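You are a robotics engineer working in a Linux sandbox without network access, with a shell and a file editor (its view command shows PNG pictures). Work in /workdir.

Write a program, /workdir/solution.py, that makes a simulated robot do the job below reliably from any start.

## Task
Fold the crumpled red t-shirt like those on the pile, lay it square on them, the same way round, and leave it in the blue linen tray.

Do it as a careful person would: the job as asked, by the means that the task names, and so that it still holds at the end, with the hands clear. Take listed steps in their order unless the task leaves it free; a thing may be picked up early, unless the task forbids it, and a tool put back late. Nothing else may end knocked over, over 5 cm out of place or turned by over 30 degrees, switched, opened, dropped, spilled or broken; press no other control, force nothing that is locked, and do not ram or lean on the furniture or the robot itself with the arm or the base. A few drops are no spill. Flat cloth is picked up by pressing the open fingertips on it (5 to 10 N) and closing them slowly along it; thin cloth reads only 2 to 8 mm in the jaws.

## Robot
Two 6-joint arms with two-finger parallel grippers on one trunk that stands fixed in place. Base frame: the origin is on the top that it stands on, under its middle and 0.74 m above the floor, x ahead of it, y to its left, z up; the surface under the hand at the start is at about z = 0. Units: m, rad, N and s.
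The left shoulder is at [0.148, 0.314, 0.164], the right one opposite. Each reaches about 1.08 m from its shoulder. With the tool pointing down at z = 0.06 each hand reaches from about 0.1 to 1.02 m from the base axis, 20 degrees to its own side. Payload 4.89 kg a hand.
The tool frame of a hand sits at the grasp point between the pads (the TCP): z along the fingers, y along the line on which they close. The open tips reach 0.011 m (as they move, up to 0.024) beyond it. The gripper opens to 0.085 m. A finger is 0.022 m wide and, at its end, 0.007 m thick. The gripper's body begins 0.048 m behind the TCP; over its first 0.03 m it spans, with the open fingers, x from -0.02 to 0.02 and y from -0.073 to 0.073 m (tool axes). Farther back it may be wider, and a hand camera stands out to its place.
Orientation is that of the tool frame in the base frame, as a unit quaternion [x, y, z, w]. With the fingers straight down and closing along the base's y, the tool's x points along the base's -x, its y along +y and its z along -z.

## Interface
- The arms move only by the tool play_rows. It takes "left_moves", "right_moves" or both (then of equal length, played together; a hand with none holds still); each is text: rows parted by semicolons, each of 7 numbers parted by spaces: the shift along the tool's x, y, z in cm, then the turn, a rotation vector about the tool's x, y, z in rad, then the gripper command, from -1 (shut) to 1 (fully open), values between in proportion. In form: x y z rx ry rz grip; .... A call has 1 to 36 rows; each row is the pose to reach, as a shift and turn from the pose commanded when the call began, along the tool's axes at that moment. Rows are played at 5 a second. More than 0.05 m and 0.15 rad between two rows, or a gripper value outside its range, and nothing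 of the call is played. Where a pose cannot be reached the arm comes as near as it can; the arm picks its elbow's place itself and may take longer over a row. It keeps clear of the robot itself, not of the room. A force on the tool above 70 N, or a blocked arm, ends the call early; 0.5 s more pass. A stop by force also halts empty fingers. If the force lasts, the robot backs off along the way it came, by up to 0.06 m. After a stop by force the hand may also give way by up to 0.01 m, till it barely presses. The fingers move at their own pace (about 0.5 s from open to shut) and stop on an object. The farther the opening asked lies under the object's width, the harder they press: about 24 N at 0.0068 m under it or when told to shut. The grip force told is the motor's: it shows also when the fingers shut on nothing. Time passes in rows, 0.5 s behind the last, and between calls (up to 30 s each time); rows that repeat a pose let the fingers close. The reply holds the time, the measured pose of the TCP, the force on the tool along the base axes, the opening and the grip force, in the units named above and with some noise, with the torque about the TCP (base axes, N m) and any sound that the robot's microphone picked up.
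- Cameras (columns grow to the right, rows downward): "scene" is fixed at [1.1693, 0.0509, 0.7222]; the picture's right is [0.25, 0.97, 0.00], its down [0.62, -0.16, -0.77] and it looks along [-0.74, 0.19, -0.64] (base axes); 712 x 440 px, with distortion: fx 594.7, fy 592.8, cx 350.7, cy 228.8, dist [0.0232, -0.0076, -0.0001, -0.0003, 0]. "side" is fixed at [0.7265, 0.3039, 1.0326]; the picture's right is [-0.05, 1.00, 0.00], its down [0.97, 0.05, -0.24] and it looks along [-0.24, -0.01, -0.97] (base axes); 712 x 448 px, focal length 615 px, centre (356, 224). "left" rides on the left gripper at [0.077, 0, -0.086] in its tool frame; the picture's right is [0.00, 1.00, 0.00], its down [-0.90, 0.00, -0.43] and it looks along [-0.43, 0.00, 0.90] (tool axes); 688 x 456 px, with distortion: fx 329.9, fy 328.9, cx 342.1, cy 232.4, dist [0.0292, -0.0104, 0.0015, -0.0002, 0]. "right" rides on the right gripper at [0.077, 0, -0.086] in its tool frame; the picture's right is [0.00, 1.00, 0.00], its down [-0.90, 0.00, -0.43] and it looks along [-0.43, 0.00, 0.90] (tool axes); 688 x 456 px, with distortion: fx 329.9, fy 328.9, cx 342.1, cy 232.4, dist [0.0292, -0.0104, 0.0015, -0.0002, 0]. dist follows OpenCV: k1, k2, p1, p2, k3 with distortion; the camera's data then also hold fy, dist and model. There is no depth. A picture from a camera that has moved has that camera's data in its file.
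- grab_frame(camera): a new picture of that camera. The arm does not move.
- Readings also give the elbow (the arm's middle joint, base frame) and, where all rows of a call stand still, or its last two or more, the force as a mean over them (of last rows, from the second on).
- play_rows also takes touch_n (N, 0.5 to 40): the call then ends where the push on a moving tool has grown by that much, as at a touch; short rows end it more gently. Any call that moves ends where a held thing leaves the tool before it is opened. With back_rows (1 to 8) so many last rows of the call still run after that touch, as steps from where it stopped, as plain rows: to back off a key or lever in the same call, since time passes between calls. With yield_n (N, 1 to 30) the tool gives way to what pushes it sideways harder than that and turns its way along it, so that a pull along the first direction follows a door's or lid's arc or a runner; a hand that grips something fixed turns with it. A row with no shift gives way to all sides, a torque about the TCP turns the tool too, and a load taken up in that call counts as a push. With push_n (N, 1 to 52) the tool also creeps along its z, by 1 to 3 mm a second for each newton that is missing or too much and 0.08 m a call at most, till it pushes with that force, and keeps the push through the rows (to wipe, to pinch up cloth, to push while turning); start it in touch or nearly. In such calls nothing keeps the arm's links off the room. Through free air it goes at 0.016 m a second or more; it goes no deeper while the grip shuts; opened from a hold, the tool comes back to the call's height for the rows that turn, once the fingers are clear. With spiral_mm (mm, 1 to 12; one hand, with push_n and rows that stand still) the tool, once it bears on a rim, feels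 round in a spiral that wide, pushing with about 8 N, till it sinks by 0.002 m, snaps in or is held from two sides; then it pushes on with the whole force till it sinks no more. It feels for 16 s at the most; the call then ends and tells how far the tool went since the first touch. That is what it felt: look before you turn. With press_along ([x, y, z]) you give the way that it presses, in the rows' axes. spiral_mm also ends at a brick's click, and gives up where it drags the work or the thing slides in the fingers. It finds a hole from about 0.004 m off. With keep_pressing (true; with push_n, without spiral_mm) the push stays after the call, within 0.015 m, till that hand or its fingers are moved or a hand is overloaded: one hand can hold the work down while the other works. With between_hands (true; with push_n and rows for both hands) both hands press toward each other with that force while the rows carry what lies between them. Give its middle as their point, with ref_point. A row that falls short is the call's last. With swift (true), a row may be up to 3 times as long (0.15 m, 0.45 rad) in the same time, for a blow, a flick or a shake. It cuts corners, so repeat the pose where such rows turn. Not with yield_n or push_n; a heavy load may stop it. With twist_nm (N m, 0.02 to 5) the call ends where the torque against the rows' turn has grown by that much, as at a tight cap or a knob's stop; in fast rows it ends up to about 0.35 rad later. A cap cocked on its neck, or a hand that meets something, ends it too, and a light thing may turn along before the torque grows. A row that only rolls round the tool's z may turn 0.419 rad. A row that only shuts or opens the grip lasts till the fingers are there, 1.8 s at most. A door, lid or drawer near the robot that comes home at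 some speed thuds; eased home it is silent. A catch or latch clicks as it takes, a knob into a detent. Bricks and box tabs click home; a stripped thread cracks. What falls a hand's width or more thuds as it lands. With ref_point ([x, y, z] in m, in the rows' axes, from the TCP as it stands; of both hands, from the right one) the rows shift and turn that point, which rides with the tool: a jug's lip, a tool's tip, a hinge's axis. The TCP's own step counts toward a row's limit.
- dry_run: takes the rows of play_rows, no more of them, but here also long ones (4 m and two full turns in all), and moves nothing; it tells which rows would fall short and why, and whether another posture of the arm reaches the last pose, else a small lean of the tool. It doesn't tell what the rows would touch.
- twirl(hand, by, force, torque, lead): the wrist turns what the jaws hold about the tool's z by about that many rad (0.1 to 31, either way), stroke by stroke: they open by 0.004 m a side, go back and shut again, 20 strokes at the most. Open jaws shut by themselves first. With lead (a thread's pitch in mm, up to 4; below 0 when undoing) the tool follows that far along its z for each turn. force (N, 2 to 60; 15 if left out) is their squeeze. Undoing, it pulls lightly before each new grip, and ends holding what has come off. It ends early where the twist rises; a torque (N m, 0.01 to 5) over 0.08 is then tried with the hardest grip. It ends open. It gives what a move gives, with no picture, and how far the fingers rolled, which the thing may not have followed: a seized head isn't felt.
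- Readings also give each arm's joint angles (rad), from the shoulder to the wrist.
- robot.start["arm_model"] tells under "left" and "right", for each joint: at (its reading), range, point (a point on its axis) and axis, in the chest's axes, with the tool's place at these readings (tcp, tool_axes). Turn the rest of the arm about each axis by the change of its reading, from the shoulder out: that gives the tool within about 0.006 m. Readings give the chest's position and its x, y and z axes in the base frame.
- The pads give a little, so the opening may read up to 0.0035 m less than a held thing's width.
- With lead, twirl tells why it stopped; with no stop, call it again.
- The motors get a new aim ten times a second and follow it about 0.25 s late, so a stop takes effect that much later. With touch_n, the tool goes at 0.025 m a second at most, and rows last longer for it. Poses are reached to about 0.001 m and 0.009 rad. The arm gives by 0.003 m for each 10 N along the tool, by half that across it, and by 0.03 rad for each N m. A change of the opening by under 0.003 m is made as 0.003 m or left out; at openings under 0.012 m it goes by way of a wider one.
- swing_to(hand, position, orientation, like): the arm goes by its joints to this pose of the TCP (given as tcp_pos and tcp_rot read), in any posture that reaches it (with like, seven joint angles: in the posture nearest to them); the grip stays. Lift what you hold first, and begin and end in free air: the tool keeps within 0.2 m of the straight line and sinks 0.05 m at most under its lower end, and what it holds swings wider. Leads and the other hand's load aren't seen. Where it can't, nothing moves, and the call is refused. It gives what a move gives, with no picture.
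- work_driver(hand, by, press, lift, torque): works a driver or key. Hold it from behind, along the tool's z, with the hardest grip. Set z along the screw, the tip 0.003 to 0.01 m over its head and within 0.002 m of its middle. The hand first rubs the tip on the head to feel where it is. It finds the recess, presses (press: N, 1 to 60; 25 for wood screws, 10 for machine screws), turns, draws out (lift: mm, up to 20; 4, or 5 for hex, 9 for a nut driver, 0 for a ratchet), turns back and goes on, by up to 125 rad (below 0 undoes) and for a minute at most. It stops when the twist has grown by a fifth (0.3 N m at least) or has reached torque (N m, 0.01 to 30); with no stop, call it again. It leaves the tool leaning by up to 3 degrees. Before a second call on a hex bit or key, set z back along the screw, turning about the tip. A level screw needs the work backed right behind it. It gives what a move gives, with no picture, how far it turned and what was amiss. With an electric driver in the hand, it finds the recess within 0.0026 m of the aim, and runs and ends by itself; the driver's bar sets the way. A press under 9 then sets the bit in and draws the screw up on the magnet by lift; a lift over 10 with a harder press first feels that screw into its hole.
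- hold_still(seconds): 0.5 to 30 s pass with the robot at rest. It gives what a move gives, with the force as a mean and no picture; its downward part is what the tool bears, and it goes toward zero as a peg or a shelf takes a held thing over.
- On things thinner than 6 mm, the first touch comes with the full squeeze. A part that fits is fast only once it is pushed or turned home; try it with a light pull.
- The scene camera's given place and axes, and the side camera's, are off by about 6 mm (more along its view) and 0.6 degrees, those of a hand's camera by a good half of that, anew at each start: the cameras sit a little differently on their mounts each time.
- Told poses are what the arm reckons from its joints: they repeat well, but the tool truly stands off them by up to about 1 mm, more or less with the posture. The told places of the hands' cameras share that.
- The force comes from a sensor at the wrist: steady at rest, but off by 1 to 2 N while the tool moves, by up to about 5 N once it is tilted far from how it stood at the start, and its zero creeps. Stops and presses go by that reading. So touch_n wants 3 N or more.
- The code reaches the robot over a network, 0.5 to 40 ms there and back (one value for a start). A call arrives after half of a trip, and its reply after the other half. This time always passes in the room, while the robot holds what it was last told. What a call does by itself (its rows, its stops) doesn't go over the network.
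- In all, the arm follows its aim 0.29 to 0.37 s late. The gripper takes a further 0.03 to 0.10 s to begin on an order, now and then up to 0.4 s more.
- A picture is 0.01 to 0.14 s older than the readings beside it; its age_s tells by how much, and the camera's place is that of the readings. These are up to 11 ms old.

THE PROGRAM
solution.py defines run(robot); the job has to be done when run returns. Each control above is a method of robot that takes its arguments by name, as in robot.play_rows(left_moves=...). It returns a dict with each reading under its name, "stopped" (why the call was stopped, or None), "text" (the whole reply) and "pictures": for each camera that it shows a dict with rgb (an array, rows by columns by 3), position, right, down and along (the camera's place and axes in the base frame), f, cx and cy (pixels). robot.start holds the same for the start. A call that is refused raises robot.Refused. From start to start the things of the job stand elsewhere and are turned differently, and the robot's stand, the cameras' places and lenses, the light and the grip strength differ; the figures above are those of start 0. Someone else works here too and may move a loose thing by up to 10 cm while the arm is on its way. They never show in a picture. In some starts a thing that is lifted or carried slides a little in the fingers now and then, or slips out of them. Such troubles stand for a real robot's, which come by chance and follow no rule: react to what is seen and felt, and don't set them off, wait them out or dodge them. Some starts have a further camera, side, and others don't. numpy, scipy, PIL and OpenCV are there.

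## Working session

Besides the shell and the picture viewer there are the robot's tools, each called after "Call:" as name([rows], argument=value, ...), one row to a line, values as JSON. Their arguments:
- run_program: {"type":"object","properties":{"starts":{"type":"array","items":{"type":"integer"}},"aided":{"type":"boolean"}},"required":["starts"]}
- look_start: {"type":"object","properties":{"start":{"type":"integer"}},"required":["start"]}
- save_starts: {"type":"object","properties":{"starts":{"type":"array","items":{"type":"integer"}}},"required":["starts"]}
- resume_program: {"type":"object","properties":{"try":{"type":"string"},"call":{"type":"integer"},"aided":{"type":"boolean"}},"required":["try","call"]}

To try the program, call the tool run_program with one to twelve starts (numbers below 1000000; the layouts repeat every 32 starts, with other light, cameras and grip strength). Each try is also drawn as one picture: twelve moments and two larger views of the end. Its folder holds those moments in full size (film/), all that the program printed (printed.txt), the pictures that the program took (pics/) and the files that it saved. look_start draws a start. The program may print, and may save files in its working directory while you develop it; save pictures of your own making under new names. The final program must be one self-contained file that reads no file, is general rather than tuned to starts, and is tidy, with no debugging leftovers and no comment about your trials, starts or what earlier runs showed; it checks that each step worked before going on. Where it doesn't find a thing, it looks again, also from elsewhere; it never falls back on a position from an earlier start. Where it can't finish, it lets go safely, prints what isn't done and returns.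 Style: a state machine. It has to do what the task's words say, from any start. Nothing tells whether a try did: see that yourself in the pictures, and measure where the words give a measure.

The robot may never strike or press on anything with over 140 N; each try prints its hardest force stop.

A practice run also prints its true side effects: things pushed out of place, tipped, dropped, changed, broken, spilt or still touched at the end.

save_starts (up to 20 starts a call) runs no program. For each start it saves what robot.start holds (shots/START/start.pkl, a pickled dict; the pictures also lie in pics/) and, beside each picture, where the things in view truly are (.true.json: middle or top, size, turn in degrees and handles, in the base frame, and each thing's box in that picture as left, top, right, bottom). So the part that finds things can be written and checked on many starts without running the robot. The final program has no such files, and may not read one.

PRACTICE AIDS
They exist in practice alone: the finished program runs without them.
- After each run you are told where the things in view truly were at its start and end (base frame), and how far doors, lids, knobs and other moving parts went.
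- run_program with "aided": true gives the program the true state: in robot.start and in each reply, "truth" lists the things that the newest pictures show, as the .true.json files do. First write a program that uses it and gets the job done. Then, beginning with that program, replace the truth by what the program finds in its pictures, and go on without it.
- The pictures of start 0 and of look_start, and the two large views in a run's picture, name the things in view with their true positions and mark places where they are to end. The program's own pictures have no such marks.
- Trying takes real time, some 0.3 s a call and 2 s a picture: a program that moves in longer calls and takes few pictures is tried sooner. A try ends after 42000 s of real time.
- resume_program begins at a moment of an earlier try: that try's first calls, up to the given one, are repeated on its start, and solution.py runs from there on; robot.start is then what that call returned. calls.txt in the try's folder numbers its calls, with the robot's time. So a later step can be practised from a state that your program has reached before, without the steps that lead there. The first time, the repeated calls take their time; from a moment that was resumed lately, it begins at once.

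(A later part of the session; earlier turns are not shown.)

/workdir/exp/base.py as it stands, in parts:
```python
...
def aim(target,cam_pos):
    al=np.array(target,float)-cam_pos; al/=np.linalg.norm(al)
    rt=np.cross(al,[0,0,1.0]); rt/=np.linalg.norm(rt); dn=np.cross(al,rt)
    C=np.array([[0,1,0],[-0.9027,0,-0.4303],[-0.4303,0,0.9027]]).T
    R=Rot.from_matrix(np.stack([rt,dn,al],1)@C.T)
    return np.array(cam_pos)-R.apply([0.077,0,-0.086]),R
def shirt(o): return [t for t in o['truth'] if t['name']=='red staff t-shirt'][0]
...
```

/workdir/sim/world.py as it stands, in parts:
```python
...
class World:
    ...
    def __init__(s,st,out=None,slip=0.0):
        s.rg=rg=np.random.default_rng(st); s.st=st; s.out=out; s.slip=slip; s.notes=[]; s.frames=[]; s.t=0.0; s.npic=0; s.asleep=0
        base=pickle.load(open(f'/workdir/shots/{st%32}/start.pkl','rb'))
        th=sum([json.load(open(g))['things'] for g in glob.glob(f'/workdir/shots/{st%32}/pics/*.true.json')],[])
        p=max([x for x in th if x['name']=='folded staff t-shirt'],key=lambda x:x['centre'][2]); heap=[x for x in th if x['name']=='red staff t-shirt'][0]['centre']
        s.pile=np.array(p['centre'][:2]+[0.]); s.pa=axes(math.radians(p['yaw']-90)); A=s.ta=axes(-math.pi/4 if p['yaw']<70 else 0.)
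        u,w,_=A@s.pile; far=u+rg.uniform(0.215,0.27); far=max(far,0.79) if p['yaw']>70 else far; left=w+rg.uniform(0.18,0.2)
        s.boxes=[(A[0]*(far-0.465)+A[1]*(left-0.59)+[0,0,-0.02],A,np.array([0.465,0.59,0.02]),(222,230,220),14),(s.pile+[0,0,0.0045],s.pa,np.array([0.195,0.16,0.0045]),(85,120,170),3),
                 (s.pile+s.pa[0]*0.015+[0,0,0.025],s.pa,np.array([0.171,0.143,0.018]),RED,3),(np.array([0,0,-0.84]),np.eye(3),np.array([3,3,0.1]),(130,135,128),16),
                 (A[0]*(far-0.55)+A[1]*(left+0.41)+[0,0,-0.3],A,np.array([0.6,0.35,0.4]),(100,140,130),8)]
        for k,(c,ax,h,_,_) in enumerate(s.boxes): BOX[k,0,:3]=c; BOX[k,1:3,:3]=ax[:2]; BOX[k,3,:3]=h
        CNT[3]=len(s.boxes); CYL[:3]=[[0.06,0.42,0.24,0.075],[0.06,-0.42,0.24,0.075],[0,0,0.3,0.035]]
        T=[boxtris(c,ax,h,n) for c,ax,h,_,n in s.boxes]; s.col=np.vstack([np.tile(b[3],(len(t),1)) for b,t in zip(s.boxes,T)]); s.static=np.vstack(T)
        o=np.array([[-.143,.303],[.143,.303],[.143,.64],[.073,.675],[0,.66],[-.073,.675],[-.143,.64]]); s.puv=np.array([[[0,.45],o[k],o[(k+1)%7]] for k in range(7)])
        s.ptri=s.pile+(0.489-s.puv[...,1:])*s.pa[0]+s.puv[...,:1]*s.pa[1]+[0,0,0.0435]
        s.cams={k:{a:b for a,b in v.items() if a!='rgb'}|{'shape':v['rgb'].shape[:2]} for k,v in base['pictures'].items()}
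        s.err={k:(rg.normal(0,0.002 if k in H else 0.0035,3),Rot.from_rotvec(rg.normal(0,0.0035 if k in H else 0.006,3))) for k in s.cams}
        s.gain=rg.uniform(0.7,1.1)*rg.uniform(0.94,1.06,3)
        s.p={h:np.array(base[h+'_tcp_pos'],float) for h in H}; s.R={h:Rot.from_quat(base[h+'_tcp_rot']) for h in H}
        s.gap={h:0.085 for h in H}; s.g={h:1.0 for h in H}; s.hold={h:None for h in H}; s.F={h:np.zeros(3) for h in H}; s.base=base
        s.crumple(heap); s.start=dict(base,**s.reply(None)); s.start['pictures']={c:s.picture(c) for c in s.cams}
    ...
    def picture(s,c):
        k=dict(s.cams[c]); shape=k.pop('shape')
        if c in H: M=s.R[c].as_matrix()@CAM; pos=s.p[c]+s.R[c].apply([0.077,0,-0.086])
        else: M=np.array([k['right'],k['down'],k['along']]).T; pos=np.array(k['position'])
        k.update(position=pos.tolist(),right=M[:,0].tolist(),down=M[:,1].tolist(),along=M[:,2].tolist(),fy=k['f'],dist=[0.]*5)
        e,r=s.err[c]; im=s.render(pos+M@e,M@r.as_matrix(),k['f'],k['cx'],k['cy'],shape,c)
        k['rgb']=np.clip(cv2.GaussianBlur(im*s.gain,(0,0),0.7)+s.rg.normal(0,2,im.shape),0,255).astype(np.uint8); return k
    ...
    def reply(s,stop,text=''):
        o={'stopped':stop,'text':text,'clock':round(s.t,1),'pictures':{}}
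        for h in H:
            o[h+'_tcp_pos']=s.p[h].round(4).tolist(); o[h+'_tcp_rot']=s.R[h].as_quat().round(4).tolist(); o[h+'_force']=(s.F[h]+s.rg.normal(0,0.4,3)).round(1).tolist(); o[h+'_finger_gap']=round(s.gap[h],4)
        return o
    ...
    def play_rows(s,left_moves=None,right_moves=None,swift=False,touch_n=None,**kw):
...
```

View /workdir/view/o.jpg

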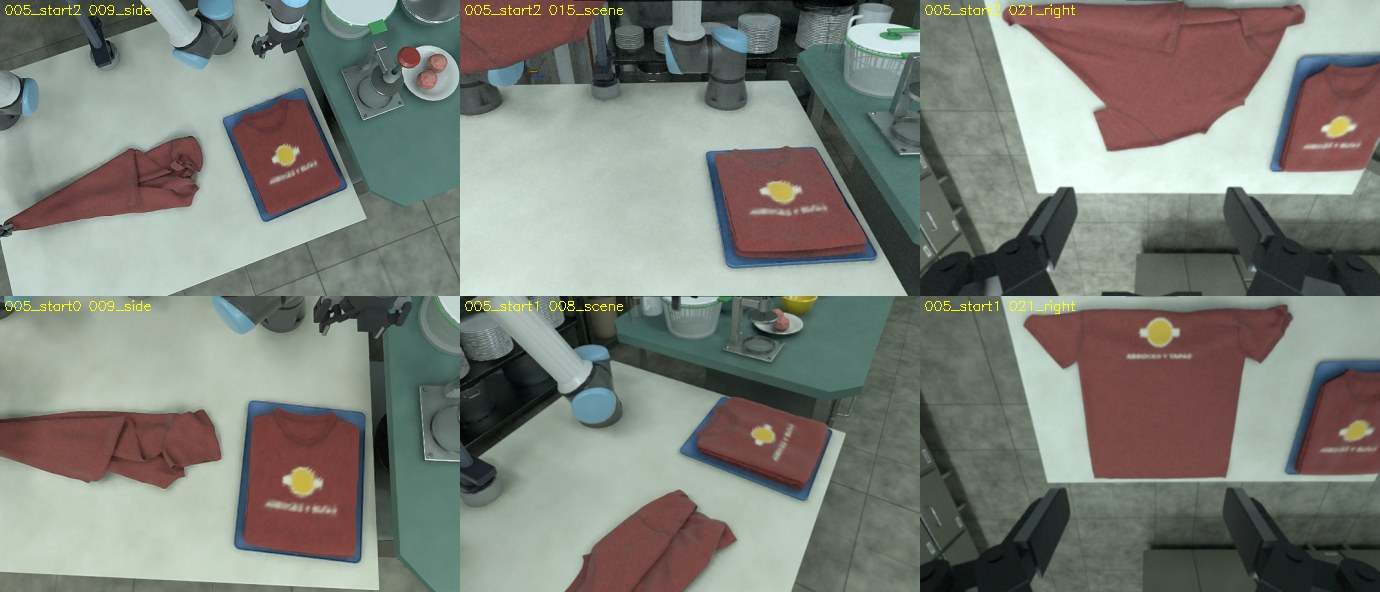

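```bash
mkdir -p /workdir/src; cd /workdir/src; cat > a_arms.py <<'E'
"""Fold the crumpled red t-shirt and lay it square on the pile in the linen tray.

The shirt is spread by holding it at two corners and drawing it over the table until it lies flat
on its face. One side is folded in and the hem is brought up to the shoulders. Lifted by the folded
side, it is then let down on the pile in a zigzag that tucks the other side under. Every state
begins with a look, and whatever goes wrong leads back to spreading.
"""
import itertools
import math
from collections import namedtuple

import cv2
import numpy as np
from scipy.optimize import minimize
from scipy.spatial.transform import Rotation

PI = math.pi


class Trouble(Exception):
    """A step did not do what it should."""


class NoWay(Trouble):
    """The arms cannot make a move."""


# ---------------------------------------------------------------- plane geometry

def unit(angle):
    return np.stack([np.cos(angle), np.sin(angle)], -1)


def bearing(vector):
    return np.arctan2(vector[..., 1], vector[..., 0])


def length(vector):
    return np.linalg.norm(vector, axis=-1)


def wrap(angle, middle=0.0):
    return (angle - middle + PI) % (2 * PI) - PI + middle


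class Frame:
    """A place and heading on the table, or an array of them."""

    def __init__(self, origin, angle):
        self.origin, self.angle = np.asarray(origin, float), angle
        self.x, self.y = unit(angle), unit(angle + PI / 2)

    def world(self, points):
        points = np.asarray(points, float)
        return self.origin + points[..., :1] * self.x + points[..., 1:2] * self.y

    def local(self, points):
        offset = np.asarray(points, float)[..., :2] - self.origin
        return np.stack([(offset * self.x).sum(-1), (offset * self.y).sum(-1)], -1)

    def moved(self, shift):
        return Frame(self.world(shift), self.angle)


def outside_box(points, half):
    """Signed distance from a box that is centred on the origin."""
    excess = np.abs(points) - half
    return length(np.maximum(excess, 0)) + np.minimum(excess.max(-1), 0)


# ---------------------------------------------------------------- the things of the job

TRAY_HALF = np.array([0.195, 0.16])
TRAY_RIM = 0.009
PILE_HALF = np.array([0.186, 0.143])
PILE_TOP = 0.043


class Room:
    """What the arms have to keep clear of. The tray's x points away from the collars."""

    def __init__(self, cameras):
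        self.cameras = np.array(cameras).reshape(-1, 3)
        self.table = self.table_half = self.tray = None

    def on_table(self, points):
        return -outside_box(self.table.local(points), self.table_half)

    def off_tray(self, points):
        return outside_box(self.tray.local(points), TRAY_HALF)

    def free(self, points):
        """How far points lie inside the bare part of the table."""
        feet = [length(points - base[:2]) - 0.08 for base in BASES.values()]
        return np.min([self.on_table(points), self.off_tray(points), length(points) - 0.05, *feet], 0)

    def clearance(self, centres, radii):
        x, y, z = np.moveaxis(centres, -1, 0)
        gaps = [z, np.hypot(x + 0.1 * z, y) - 0.035]
        gaps += [length(centres - camera) - 0.07 for camera in self.cameras]
        if self.tray is not None:
            gaps.append(np.hypot(np.maximum(self.off_tray(centres) + 0.012, 0), np.maximum(z - PILE_TOP, 0)))
        if self.table is not None:
            beside = self.table_half[1] + 0.05 - self.table.local(centres)[..., 1]
            gaps.append(np.maximum(beside, z - 0.4))
        return np.min(gaps, 0) - radii


# ---------------------------------------------------------------- the arms

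HANDS = ("left", "right")
OTHER = {"left": "right", "right": "left"}
BASES = {"left": np.array([0.06, 0.42, 0.164]), "right": np.array([0.06, -0.42, 0.164])}
UP = np.array([0.0, 0.0, 1.0])
DOWN = Rotation.from_quat([0, 1, 0, 0])
FINGERTIP = 0.022
OPEN, AJAR, SHUT = 1.0, 0.0, -1.0

# A pose is the fingertips' place, the hand's heading, its lean along and across that, and the grip.
YAW, PITCH, ROLL, GRIP = 3, 4, 5, 6
ANY_LEAN = np.array([lean for lean in itertools.product(np.arange(-4, 5) * 0.3, repeat=2)
                     if math.hypot(*lean) < 1.3])
BOTH_TIPS_DOWN = np.array([(pitch, 0.0) for pitch in np.arange(-5, 6) * 0.2])

Aim = namedtuple("Aim", "point yaw grip leans", defaults=[ANY_LEAN])
Step = namedtuple("Step", "speed aims pause", defaults=[0.0])
Leg = namedtuple("Leg", "poses seconds")

GRIPPER = np.array([[0, 0, -0.07], [0, 0.045, -0.05], [0, -0.045, -0.05], [0.077, 0, -0.09],
                    [0, 0.02, -0.005], [0, -0.02, -0.005]])
RADII = np.repeat([0.075, 0.06, 0.065, 0.048, 0.046, 0.035, 0.028, 0.016], [2, 6, 2, 10, 6, 1, 3, 2])
MOVING = slice(5, -2)


def attitude(poses):
    zero = np.zeros(len(poses))
    turn = Rotation.from_rotvec(np.c_[zero, zero, poses[:, YAW]])
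    return turn * Rotation.from_rotvec(np.c_[poses[:, ROLL], -poses[:, PITCH], zero]) * DOWN


def arm_shape(hand, poses):
    """Centres of the spheres that cover the arm, and its leeway at each of its limits (1 is ample)."""
    axes = attitude(poses).as_matrix()
    along, base, inward = axes[:, :, 2], BASES[hand], 1 if hand == "right" else -1
    tcp = poses[:, :3] - FINGERTIP * along - base
    wrist = tcp - 0.242 * along
    radius = np.maximum(length(wrist[:, :2]), 0.134)
    azimuth = bearing(wrist) - inward * np.arcsin(0.1333 / radius)
    ahead = np.c_[unit(azimuth), 0 * azimuth]
    normal = np.cross(UP, ahead)
    link = np.cross(along, normal)
    spread = length(link)
    link /= spread[:, None] + 1e-9
    offset = inward * normal
    forearm = wrist - 0.0997 * link - 0.1333 * offset
    span = length(forearm)
    bend = np.arccos(np.clip((span ** 2 - 0.425 ** 2 - 0.3922 ** 2) / (2 * 0.425 * 0.3922), -1, 1))
    lift = (np.arctan2((forearm * ahead).sum(1), forearm[:, 2])
            - np.arctan2(0.3922 * np.sin(bend), 0.425 + 0.3922 * np.cos(bend)))
    elbow = 0.425 * (np.sin(lift)[:, None] * ahead + np.cos(lift)[:, None] * UP)
    roll = wrap(np.arctan2((axes[:, :, 1] * link).sum(1), -(axes[:, :, 0] * link).sum(1)), azimuth - poses[:, YAW])
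    flex = np.arctan2((link * ahead).sum(1), link[:, 2]) + PI / 2 - lift - bend
    links = [(0 * offset - 0.1 * UP, 0 * offset, 2), (0.138 * offset, elbow + 0.138 * offset, 6),
             (elbow + 0.07 * offset, elbow, 2), (0.85 * elbow + 0.15 * forearm, forearm, 7),
             (forearm + 0.045 * offset, forearm + 0.133 * offset, 3), (wrist - 0.05 * link, wrist, 2),
             (wrist + 0.04 * along, wrist + 0.15 * along, 4)]
    centres = [np.linspace(start, end, count, axis=1) for start, end, count in links]
    centres.append(tcp[:, None] + GRIPPER @ axes.transpose(0, 2, 1))
    centres = np.concatenate(centres, 1)
    itself = length(centres[:, -10:, None] - centres[:, None, :6]) - RADII[-10:, None] - RADII[:6]
    leeway = [(0.808 - span) / 0.04, (span - 0.2) / 0.06, (radius - 0.2) / 0.07, (spread - 0.3) / 0.2,
              (2.9 - np.abs(roll)) / 0.4, (wrap(flex, PI / 2) + 1.9) / 0.4, (itself.min((1, 2)) - 0.03) / 0.04]
    return centres + base, np.stack(leeway, 1)


def arm_gaps(left, right):
    """The least gap between every one of some shapes of the left arm and of the right one."""
    a, b = (shapes.reshape(-1, 3).astype(np.float32) for shapes in (left, right))
    distance = np.sqrt(np.maximum((a * a).sum(1)[:, None] + (b * b).sum(1) - 2 * a @ b.T, 0))
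    distance = distance.reshape(len(left), len(RADII), len(right), len(RADII))
    return ((distance - RADII.astype(np.float32)).min(3) - RADII[:, None]).min(1)


def strain(leeway):
    return np.where(leeway < 0, np.inf, 2 * np.clip(1 - leeway, 0, 1) ** 2)


def cheapest(costs, changes):
    """Dynamic programming over a chain of choices; changes holds one matrix for each axis of a cost."""
    totals = [costs[0]]
    for cost, change in zip(costs[1:], changes):
        total = totals[-1]
        for matrix in change:
            total = (total[..., None] + matrix.reshape(len(matrix), *[1] * (total.ndim - 1), -1)).min(0)
        totals.append(total + cost)
    picks = [np.unravel_index(totals[-1].argmin(), totals[-1].shape)]
    for total, change in zip(totals[-2::-1], changes[::-1]):
        total = total + sum(np.ix_(*[matrix[:, k] for matrix, k in zip(change, picks[-1])]))
        picks.append(np.unravel_index(total.argmin(), total.shape))
    return totals[-1].min(), picks[::-1]


class Course:
    """The leans open to one hand along a chain of aims."""

    def __init__(self, hand, aims, room, extra):
        poses = [np.c_[np.tile([*aim.point, aim.yaw], (len(aim.leans), 1)), aim.leans,
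                       np.full(len(aim.leans), aim.grip)] for aim in aims]
        stacked = np.vstack(poses)
        shapes, leeway = arm_shape(hand, stacked)
        gap = room.clearance(shapes[:, MOVING], RADII[MOVING]).min(1)
        cost = strain(leeway).sum(1) + 0.3 * strain(gap / 0.015) + 0.5 * length(stacked[:, PITCH:GRIP]) ** 2
        cost[0] = extra
        cuts = np.cumsum([len(p) for p in poses])[:-1]
        keep = [np.isfinite(c) for c in np.split(cost, cuts)]
        self.cost = np.inf
        if all(k.any() for k in keep):
            self.poses, self.shapes, self.costs = ([part[k] for part, k in zip(np.split(whole, cuts), keep)]
                                                   for whole in (stacked, shapes, cost))
            self.changes = [0.25 * length(a[:, None, PITCH:GRIP] - b[:, PITCH:GRIP]) ** 2
                            / (length(a[0, :3] - b[0, :3]) + 0.003) for a, b in zip(self.poses, self.poses[1:])]
            self.cost = cheapest(self.costs, [[c] for c in self.changes])[0]


class Arms:
    """Plans and plays moves of both hands."""

    def __init__(self, robot, room):
        self.robot, self.room = robot, room
        self.pose, self.holding = {}, set()
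        self.read(robot.start)

    def read(self, reply):
        self.reply = reply
        for hand in HANDS:
            turn = Rotation.from_quat(reply[hand + "_tcp_rot"])
            point = np.array(reply[hand + "_tcp_pos"]) + turn.apply(FINGERTIP * UP)
            _, _, z, w = (turn * DOWN.inv()).as_quat()
            last = self.pose.get(hand, [0, 0, 0, bearing(point - BASES[hand]), 0, 0, OPEN])
            yaw = wrap(2 * math.atan2(z, w), last[YAW])
            roll, pitch, _ = (Rotation.from_rotvec(-yaw * UP) * turn * DOWN.inv()).as_rotvec()
            self.pose[hand] = np.array([*point, yaw, -pitch, roll, last[GRIP]])

    def point(self, hand):
        return self.pose[hand][:3].copy()

    def gap(self, hand):
        return self.reply[hand + "_finger_gap"]

    def here(self, hand, shift=(0, 0, 0), grip=None):
        pose = self.pose[hand]
        return Aim(pose[:3] + shift, pose[YAW], pose[GRIP] if grip is None else grip, pose[None, PITCH:GRIP])

    def plan(self, *legs, twists=(0.0,), period=PI, start=None):
        """Chooses the leans for legs of steps and returns the cost and the legs to follow.

        A hand that holds nothing may have one of the twists and any number of periods added to its yaws.
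        """
        steps = [step for leg in legs for step in leg]
        ends = {}
        for hand in HANDS:
            pose = (start or self.pose)[hand]
            ends[hand] = [Aim(pose[:3], pose[YAW], pose[GRIP], pose[None, PITCH:GRIP])]
            for step in steps:
                ends[hand].append(step.aims.get(hand, ends[hand][-1]))
        counts = [max(math.ceil(max(length(np.subtract(aims[k + 1].point, aims[k].point)) / 0.14,
                                    3 if k == 0 else abs(aims[k + 1].yaw - aims[k].yaw) / 0.6, 1))
                      for aims in ends.values()) for k in range(len(steps))]
        options = [self.courses(hand, ends[hand], counts, twists, period) for hand in HANDS]
        best = (np.inf,)
        for left, right in sorted(itertools.product(*options), key=lambda pair: pair[0].cost + pair[1].cost)[:12]:
            if left.cost + right.cost > best[0] - 1:
                break
            costs = [a[:, None] + b + 2 * strain((arm_gaps(p, q) - 0.01) / 0.05) * (k > 0) if k else a[:, None] + b
                     for k, (a, b, p, q) in enumerate(zip(left.costs, right.costs, left.shapes, right.shapes))]
            cost, picks = cheapest(costs, list(zip(left.changes, right.changes)))
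            if cost < best[0]:
                best = cost, np.array([[p[i], q[j]] for p, q, (i, j) in zip(left.poses, right.poses, picks)])
        if len(best) == 1:
            raise NoWay("the arms cannot make the move")
        return best[0], self.timed(best[1], legs, counts)

    def courses(self, hand, ends, counts, twists, period):
        moved = [aim is not ends[0] for aim in ends]
        if not any(moved):
            turns = [(0.0, 0.0)]
        else:
            first = ends[moved.index(True)]
            if hand in self.holding:
                turns = [(ends[0].yaw - first.yaw + wrap(2 * (first.yaw - ends[0].yaw)) / 2, 0.0)]
            else:
                middle = bearing(np.asarray(first.point) - BASES[hand])
                turns = [(twist + k * period, 2 * abs(twist) + 0.3 * abs(first.yaw + twist + k * period - ends[0].yaw))
                         for twist in twists for k in range(-4, 5)
                         if abs(first.yaw + twist + k * period - middle) < 3.2]
        found = []
        for turn, extra in turns:
            turned = [aim._replace(yaw=aim.yaw + turn * flag) for aim, flag in zip(ends, moved)]
            chain = turned[:1]
            for a, b, count, flag in zip(turned, turned[1:], counts, moved[1:]):
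                far = length(np.subtract(a.point, b.point)) > 0.06 or abs(a.yaw - b.yaw) > 0.3
                for share in np.arange(1, count) / count:
                    point, yaw, grip = (np.multiply(p, 1 - share) + np.multiply(q, share) for p, q in zip(a[:3], b[:3]))
                    chain.append(Aim(point, yaw, grip, np.vstack([ANY_LEAN] * int(far) + [a.leans[:1], b.leans])))
                chain.append(b)
            found.append(Course(hand, chain, self.room, extra))
        return [course for course in found if course.cost < np.inf]

    @staticmethod
    def timed(nodes, legs, counts):
        done, counts, result = 0, iter(counts), []
        for leg in legs:
            poses, seconds = [nodes[done]], [0.0]
            for step in leg:
                for _ in range(next(counts)):
                    done += 1
                    change = nodes[done] - poses[-1]
                    turn = length(change[:, YAW:GRIP]).max()
                    seconds.append(max(length(change[:, :3]).max() / step.speed, turn / 1.4, 0.01))
                    poses.append(nodes[done])
                if step.pause:
                    poses.append(poses[-1])
                    seconds.append(step.pause)
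            result.append(Leg(np.array(poses), np.cumsum(seconds)))
        return result

    def follow(self, leg, **options):
        count = math.ceil(leg.seconds[-1] / 0.2)
        times = np.arange(1, count + 1) / count * leg.seconds[-1]
        nodes = np.array([[self.pose[hand] for hand in HANDS], *leg.poses[1:]]).reshape(len(leg.poses), -1)
        rows = np.array([np.interp(times, leg.seconds, column) for column in nodes.T]).T.reshape(count, 2, -1)
        shapes = [arm_shape(hand, rows[:, k])[0] for k, hand in enumerate(HANDS)]
        if np.diag(arm_gaps(*shapes)).min() < -0.005:
            raise NoWay("the arms would meet")
        for first in range(0, count, 36):
            stopped = self.play({hand: rows[first:first + 36, k] for k, hand in enumerate(HANDS)}, **options)
            if stopped:
                return stopped
        if max(length(self.point(hand) - rows[-1, k, :3]) for k, hand in enumerate(HANDS)) > 0.02:
            raise Trouble("an arm fell short")
        return None

    def go(self, *steps, **options):
        self.follow(self.plan(steps, **options)[1][0])

    def play(self, rows, **options):
        """Plays rows of poses for some hands; returns why a touch ended them, if one did."""
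        for hand, poses in rows.items():
            poses = np.vstack([self.pose[hand], poses])
            turns = attitude(poses)
            tcp = poses[:, :3] - turns.apply(FINGERTIP * UP)
            back = turns[0].inv()
            table = np.c_[100 * back.apply(tcp - tcp[0]), (back * turns).as_rotvec(), poses[:, GRIP].clip(-1, 1)]
            options[hand + "_moves"] = "; ".join(" ".join(f"{v:.4f}" for v in row) for row in table[1:])
            if length(np.diff(tcp, axis=0)).max() > 0.049 or (turns[:-1].inv() * turns[1:]).magnitude().max() > 0.145:
                options["swift"] = True
        try:
            reply = self.robot.play_rows(**options)
        except self.robot.Refused as refusal:
            raise NoWay(f"a move was refused: {refusal}") from refusal
        for hand, poses in rows.items():
            self.pose[hand] = poses[-1]
        self.read(reply)
        lost = {hand for hand in self.holding if self.gap(hand) < 0.0012}
        self.holding -= lost
        if lost:
            raise Trouble("the cloth slipped out of the " + " and the ".join(sorted(lost)) + " hand")
        if reply["stopped"] and ("touch_n" not in options or "limit" in reply["stopped"]):
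            raise Trouble(reply["stopped"])
        return reply["stopped"]

    def still(self, hands, grips, rises=None):
        """Rows that work the fingers and at most raise the hands a little."""
        rows = {hand: np.tile(self.pose[hand], (len(grips), 1)) for hand in hands}
        for poses in rows.values():
            poses[:, GRIP] = grips
            poses[:, 2] += rises or 0
        return rows

    def pinch(self, hands):
        """Presses the open fingertips on the cloth and closes them."""
        grip = self.pose[hands[0]][GRIP]
        self.play(self.still(hands, [grip] * 3 + [SHUT]), push_n=7)
        caught = {hand for hand in hands if self.gap(hand) > 0.0014}
        self.holding |= caught
        if len(caught) < len(hands):
            raise Trouble("a pinch caught no cloth")

    def release(self, hands=HANDS):
        """Opens the fingers and raises them clear."""
        self.holding -= set(hands)
        self.play(self.still(hands, [AJAR] * 5, [0, 0.004, 0.03, 0.07, 0.11]))
E
```

```text
(no output)
```

```bash
cd /workdir/src; python3 - <<'E'
s=open('a_arms.py').read()
s=s.replace("""    flex = np.arctan2((link * ahead).sum(1), link[:, 2]) + PI / 2 - lift - bend
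""","")
s=s.replace("""(radius - 0.2) / 0.07, (spread - 0.3) / 0.2,
              (2.9 - np.abs(roll)) / 0.4, (wrap(flex, PI / 2) + 1.9) / 0.4, (itself""","""(radius - 0.235) / 0.04, (spread - 0.3) / 0.2,
              (2.9 - np.abs(roll)) / 0.4, (itself""")
s=s.replace("/ 0.05) * (k > 0) if k else","/ 0.05) if k else")
open('a_arms.py','w').write(s)
E
cat > b_eyes.py <<'E'


# ---------------------------------------------------------------- seeing

CELL = 0.0025
CORNER = np.array([-0.4, -0.85])
GRID = CORNER + CELL * np.stack(np.meshgrid(np.arange(620), np.arange(760), indexing="ij"), -1).astype(np.float32)
FINGER = np.array([[x, y, z] for x in (-0.017, 0.017)
                   for y, z in [(0.038, 0.016), (0.06, 0.016), (0.03, -0.05), (0.09, -0.025), (0.09, -0.05)]])


def project(picture, points):
    offset = points - np.float32(picture["position"])
    x, y, depth = (offset @ np.float32(picture[axis]) for axis in ("right", "down", "along"))
    x, y = x / np.maximum(depth, 1e-3), y / np.maximum(depth, 1e-3)
    k1, k2, p1, p2, k3 = picture.get("dist") or [0] * 5
    r2 = np.minimum(x * x + y * y, 3)
    gain = 1 + r2 * (k1 + r2 * (k2 + r2 * k3))
    x, y = (x * gain + np.clip(2 * p1 * x * y + p2 * (r2 + 2 * x * x), -0.1, 0.1),
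            y * gain + np.clip(2 * p2 * x * y + p1 * (r2 + 2 * y * y), -0.1, 0.1))
    return np.stack([picture["f"] * x + picture["cx"], picture.get("fy", picture["f"]) * y + picture["cy"]], -1), depth


def sample(image, points, blank=0):
    """Values of a map of the table at points."""
    cells = ((np.asarray(points) - CORNER) / CELL).astype(np.float32)
    rows = cells.reshape(-1, cells.shape[-2] if cells.ndim > 1 else 1, 2)
    values = cv2.remap(image.astype(np.float32, copy=False), rows[..., 1], rows[..., 0], cv2.INTER_LINEAR,
                       borderValue=blank)
    return values.reshape(cells.shape[:-1])


def disc(radius):
    size = 2 * round(radius / CELL) + 1
    return cv2.getStructuringElement(cv2.MORPH_ELLIPSE, (size, size))


def morph(mask, operation, radius):
    return cv2.morphologyEx(mask.astype(np.uint8), operation, disc(radius)) > 0


def distance_to(mask):
    return cv2.distanceTransform((~mask).astype(np.uint8), cv2.DIST_L2, 5) * CELL


def largest(mask):
    """The largest patch of a mask, with its holes filled."""
    patch = np.zeros(mask.shape, np.uint8)
    rings, _ = cv2.findContours(mask.astype(np.uint8), cv2.RETR_EXTERNAL, cv2.CHAIN_APPROX_NONE)
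    if rings:
        cv2.drawContours(patch, [max(rings, key=cv2.contourArea)], 0, 1, -1)
    return patch > 0


def area(mask):
    return mask.sum() * CELL ** 2


def box(half):
    return np.array([[1, 1], [-1, 1], [-1, -1], [1, -1]]) * half


def inner_points(outline, step):
    """A lattice of points that fills an outline."""
    low, high = outline.min(0), outline.max(0)
    counts = np.ceil((high - low) / step)
    axes = [a + (np.arange(n) + 0.5) / n * (b - a) for a, b, n in zip(low, high, counts)]
    ring = outline.astype(np.float32)
    return np.array([p for p in itertools.product(*axes) if cv2.pointPolygonTest(ring, p, False) > 0])


def fit(points, evidence, guesses, blur=0.006):
    """The frame, at or near one of the guesses, in which the points gather the most evidence."""
    coarse, fine = (cv2.GaussianBlur(evidence.astype(np.float32), (0, 0), width / CELL) for width in (0.02, blur))

    def descend(image, start, reach):
        return minimize(lambda p: -sample(image, Frame(p[:2], p[2]).world(points)).mean(), start, method="Nelder-Mead",
                        options=dict(initial_simplex=start + reach * np.diag([1, 1, 3, 0])[:, :3],
                                     xatol=reach / 30, fatol=1, maxfev=150))

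    rough = sorted((descend(coarse, np.r_[g.origin, g.angle], 0.04) for g in guesses), key=lambda r: r.fun)
    best = min((descend(fine, r.x, 0.012) for r in rough[:3]), key=lambda r: r.fun)
    return Frame(best.x[:2], best.x[2])


class View:
    """A hand camera's picture in colours relative to the table's, and the part that the robot leaves clear."""

    def __init__(self, picture, hand, arms):
        self.picture = picture
        rgb = cv2.GaussianBlur(picture["rgb"].astype(np.float32), (0, 0), 0.7)
        clear = np.ones(rgb.shape[:2], np.uint8)
        for arm in HANDS:
            spheres = arm_shape(arm, arms.pose[arm][None])[0][0][:-10 if arm == hand else None]
            pixels, depth = project(picture, spheres)
            for (u, v), z, radius in zip(pixels, depth, RADII):
                if z > 0.07:
                    stretch = math.hypot(picture["f"], u - picture["cx"], v - picture["cy"])
                    if stretch < 2.2 * picture["f"]:
                        cv2.circle(clear, (int(u), int(v)), int(stretch * (radius + 0.012) / z), 0, -1)
        turn = attitude(arms.pose[hand][None])[0]
        for side in (1, -1):
            corners = arms.point(hand) + turn.apply(FINGER * [1, side, 1] - FINGERTIP * UP)
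            cv2.fillConvexPoly(clear, cv2.convexHull(project(picture, corners)[0].astype(np.int32)), 0)
        pixels = rgb[clear > 0][::7]
        low, high = np.percentile(pixels.min(1), [80, 95])
        white = pixels[(pixels.min(1) >= low) & (pixels.min(1) <= high)].mean(0)
        self.layers = np.dstack([rgb / white, clear]).astype(np.float32)

    def from_above(self, height):
        pixels, depth = project(self.picture, np.dstack([GRID, np.full(GRID.shape[:2], height, np.float32)]))
        layers = cv2.remap(self.layers, pixels.astype(np.float32), None, cv2.INTER_LINEAR)
        return layers[..., :3], (layers[..., 3] > 0.99) & (depth > 0.05)


class Plan:
    """What some views show of a level plane, as maps."""

    def __init__(self, views, height):
        shape = GRID.shape[:2]
        self.seen, self.blue, self.yellow, unlike = (np.zeros(shape, bool) for _ in range(4))
        self.light = np.zeros(shape, np.float32)
        for view in views:
            colour, clear = view.from_above(height)
            r, g, b = np.moveaxis(colour, -1, 0)
            self.seen |= clear
            self.blue |= clear & (b - r > 0.35 * b + 0.03) & (b > 1.2 * g)
            self.yellow |= clear & (r - b > 0.4 * r + 0.1) & (g > 0.68 * r)
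            unlike |= clear & (r - (g + b) / 2 < 0.22 * r + 0.015)
            self.light = np.maximum(self.light, colour.min(-1) * clear)
        self.red = morph(self.seen & ~unlike, cv2.MORPH_OPEN, 0.003)
        self.yellow = morph(self.yellow, cv2.MORPH_OPEN, 0.005)


def find_tray(views):
    """The tray's frame: blue along its rim, red inside and nothing of either around it."""
    plan = Plan(views, TRAY_RIM)
    rim = plan.blue & (distance_to(plan.red) < 0.04) & (distance_to(plan.light > 0.6) < 0.04)
    patch = largest(morph(rim, cv2.MORPH_DILATE, 0.04)) & rim
    if area(patch) < 0.003:
        raise Trouble("the tray is not in sight")
    pile = largest(plan.red & (distance_to(patch) < 0.18))
    evidence = 2.0 * plan.blue + 0.3 * plan.red - (plan.seen & ~plan.blue & ~pile)
    guesses = [Frame(GRID[mask].mean(0), angle) for mask in (patch, pile) for angle in np.arange(4) * PI / 4]
    tray = fit(inner_points(box(TRAY_HALF), 0.008), evidence, guesses, 0.004)
    return tray, sample(plan.seen, tray.world(inner_points(box(TRAY_HALF + 0.02), 0.02))).mean()


def find_pile(views, tray):
    """The frame of the pile's top shirt, whose x points away from the collar."""
    plan = Plan(views, PILE_TOP)
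    top = largest(plan.red & (outside_box(tray.local(GRID), TRAY_HALF) < 0.02))
    points = inner_points(PILE_OUTLINE, 0.006)
    return fit(points, 2.0 * top - plan.seen, [tray, Frame(tray.origin, tray.angle + PI)], 0.004)


def find_table(views, tray):
    """The table's frame and half size, from the straight lines where its pale top ends."""
    plan = Plan(views, 0.0)
    light = cv2.GaussianBlur(plan.light, (0, 0), 1.5)
    slope = np.dstack(np.gradient(light))
    plain = morph(plan.seen & ~plan.red & ~plan.blue, cv2.MORPH_ERODE, 0.012)
    edge = plain & (length(slope) > 0.022) & (light > 0.5) & (outside_box(tray.local(GRID), TRAY_HALF) > 0.005)
    points, outward, weight = GRID[edge], bearing(-slope[edge]), length(slope[edge])
    pale = GRID[largest(morph(light > 0.65, cv2.MORPH_OPEN, 0.02))]
    best = (-1,)
    for angle in tray.angle + np.arange(-0.3, 0.3, 0.01):
        score, limits = 0, []
        for normal in angle + np.arange(4) * PI / 2:
            facing = np.abs(wrap(outward - normal)) < 0.35
            least = max((tray.origin @ unit(normal)) + 0.14, 0.1)
            votes, bins = np.histogram(points[facing] @ unit(normal), np.arange(least, 1.2, 0.004),
                                       weights=weight[facing])
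            votes = np.convolve(votes, [1, 2, 1], "same")
            score += votes.max()
            limits.append(bins[votes.argmax()] + 0.002 if votes.max() > 15 else None)
        best = max(best, (score, angle, limits))
    _, angle, limits = best
    far, left, near, right = (limit or np.percentile(pale @ unit(angle + k * PI / 2), 99.5)
                              for k, limit in enumerate(limits))
    return Frame([0, 0], angle).moved([(far - near) / 2, (left - right) / 2]), np.array([far + near, left + right]) / 2


# The flat shirt: x from the hem toward the collar, y to the left of that.
HALF_OUTLINE = np.array([(0, 0.242), (0.412, 0.242), (0.405, 0.29), (0.53, 0.355), (0.618, 0.2), (0.675, 0.073),
                         (0.662, 0.03)])
OUTLINE = np.vstack([HALF_OUTLINE, HALF_OUTLINE[::-1] * [1, -1]])
BODY = inner_points(OUTLINE, 0.015)
SHIRT_LENGTH = OUTLINE[:, 0].max()
PILE_OUTLINE = np.vstack([box(PILE_HALF)[[3, 0]],
                          [(-0.148, 0.143), (-0.186, 0.073), (-0.173, 0), (-0.186, -0.073), (-0.148, -0.143)]])
# The hem's corners and the sleeves' tips, by kind and side: the place and the way that it points.
CORNERS = {(kind, side): (np.array([x, side * y]), side * way) for side in (1, -1)
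           for kind, x, y, way in [("hem", 0.0, 0.242, 0.75 * PI), ("sleeve", 0.53, 0.355, 0.45 * PI)]}
INSET = 0.02


def grasp_place(corner):
    place, way = CORNERS[corner]
    return place - INSET * unit(way)


class Cloth:
    """The loose shirt as it lies on the table."""

    def __init__(self, views, room):
        plan = Plan(views, 0.006)
        self.bare = (room.on_table(GRID) > 0.005) & (room.off_tray(GRID) > 0.01)
        self.known = plan.seen & self.bare
        red = morph((plan.red | plan.yellow) & (room.on_table(GRID) > -0.02) & (room.off_tray(GRID) > 0.01),
                    cv2.MORPH_CLOSE, 0.003)
        self.mask = largest(red)
        self.area = area(self.mask)
        if self.area < 0.004:
            raise Trouble("the shirt is not in sight")
        self.face_up = area(plan.yellow & self.mask) > 0.001
        self.centre = GRID[self.mask].mean(0)
        self.clear = self.known & ~self.mask
        self.hidden = area(morph(self.mask, cv2.MORPH_DILATE, 0.01) & self.bare & ~plan.seen)
        rim = self.mask & ~morph(self.mask, cv2.MORPH_ERODE, CELL) & (distance_to(self.clear) < 0.006)
        self.rim = GRID[rim].astype(float)
        self.evidence = 1.0 * self.mask - self.clear

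    def likeness(self, frame, points, cell):
        """Intersection over union of the cloth and a shape, given as points that each stand for a cell."""
        both, bare = (sample(mask, frame.world(points)).sum() * cell for mask in (self.mask, self.clear))
        return both / (self.area + bare)

    def as_flat(self):
        """The frame of the flat shirt that matches best, and how well."""
        guesses = [Frame(self.centre, angle).moved(-BODY.mean(0)) for angle in np.arange(12) * PI / 6]
        middle = fit(BODY - BODY.mean(0), self.evidence, [guess.moved(BODY.mean(0)) for guess in guesses])
        frame = middle.moved(-BODY.mean(0))
        return frame, self.likeness(frame, BODY, cv2.contourArea(OUTLINE.astype(np.float32)) / len(BODY))

    def as_laid(self, ends):
        """Corners that lie open if the shirt is doubled along the line between the ends that it was held by."""
        line = Frame(ends.mean(0), bearing(ends[1] - ends[0]))
        step = 0.01
        lattice = np.stack(np.meshgrid(np.arange(-0.6, 0.6, step), np.arange(0, 0.75, step)), -1)
        side = np.sign(line.local(self.centre)[1])
        mask, clear = (sample(m, line.world(lattice * [1, side])) > 0.5 for m in (self.mask, self.clear))
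        best = (0,)
        for p, q in itertools.permutations(inner_ring(), 2):
            if p[1] < 0 or abs(length(q - p) - length(ends[1] - ends[0])) > 0.035:
                continue
            held = Frame((p + q) / 2, bearing(q - p))
            halves = np.zeros((2, *mask.shape), np.uint8)
            for half, flip in zip(halves, (1, -1)):
                cv2.fillPoly(half, [((held.local(OUTLINE) * [1, flip] + [0.6, 0]) / step).round().astype(np.int32)], 1)
            shape = halves.any(0)
            score = (shape & mask).sum() / (self.area / step ** 2 + (shape & clear).sum())
            if score > best[0]:
                best = score, held, halves
        if best[0] < 0.7:
            return {}
        _, held, halves = best
        corners = {}
        for name, (place, way) in CORNERS.items():
            (x, y), outward = held.local(place), unit(way - held.angle)
            flip = 1 if y > 0 else -1
            ahead = np.array([x, abs(y)]) + 0.015 * outward * [1, flip]
            if abs(y) < 0.04 or not halves[int(y > 0)][tuple((ahead[::-1] + [0, 0.6]).clip(0, [0.73, 1.18]).__truediv__(step).astype(int))]:
                turned = outward * [1, flip * side]
                corners[name] = line.world([x, abs(y) * side]), line.angle + bearing(turned)
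        return corners

    def grasp_near(self, place, way, radius=0.06):
        """A place for the fingers just inside the cloth's point that sticks out that way near a place."""
        near = self.rim[length(self.rim - place) < radius]
        if not len(near):
            return None
        tip = near[((near - place) @ unit(way) - 0.25 * length(near - place)).argmax()]
        inward = GRID[self.mask & (length(GRID - tip) < 0.04)].mean(0) - tip
        return tip + INSET * inward / length(inward)

    def tips(self):
        """Points of the outline with the way that they point, those that stick out the most first."""
        core = morph(self.mask, cv2.MORPH_OPEN, 0.0225)
        height = sample(distance_to(core if core.any() else self.mask), self.rim)
        found = []
        for k in np.argsort(-height):
            if all(length(self.rim[k] - place) > 0.06 for place, _ in found):
                inward = GRID[self.mask & (length(GRID - self.rim[k]) < 0.04)].mean(0) - self.rim[k]
                found.append((self.rim[k], bearing(-inward)))
            if len(found) == 6:
                break
        return found

    def edge(self, frame, start, way):
        """How far the cloth goes from a point of a frame along a direction of it, over a strip some centimetres wide."""
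        along = np.arange(0, 0.5, CELL / 2)
        across = np.array([-way[1], way[0]]) * np.linspace(-0.015, 0.015, 5)[:, None, None]
        inside = sample(self.mask, frame.world(np.add(start, along[:, None] * way + across))) > 0.5
        return np.median(along[inside.argmin(1)])


def inner_ring():
    """Places just inside the outline where fingers may have held the shirt."""
    ring = [a + (b - a) * k / n for a, b in zip(OUTLINE, np.roll(OUTLINE, -1, 0))
            for n in [math.ceil(length(b - a) / 0.035)] for k in range(n)]
    return [p - INSET * unit(bearing(p - BODY.mean(0))) for p in ring]
E
```

```text
(no output)
```

```bash
cd /workdir; wc -l src/*; tail -5 src/b_eyes.py; cat src/a_arms.py src/b_eyes.py > /tmp/t.py && python3 /tmp/t.py && echo ok
```

```text
  391 src/a_arms.py
  302 src/b_eyes.py
  693 total
def inner_ring():
    """Places just inside the outline where fingers may have held the shirt."""
    ring = [a + (b - a) * k / n for a, b in zip(OUTLINE, np.roll(OUTLINE, -1, 0))
            for n in [math.ceil(length(b - a) / 0.035)] for k in range(n)]
    return [p - INSET * unit(bearing(p - BODY.mean(0))) for p in ring]
ok
```

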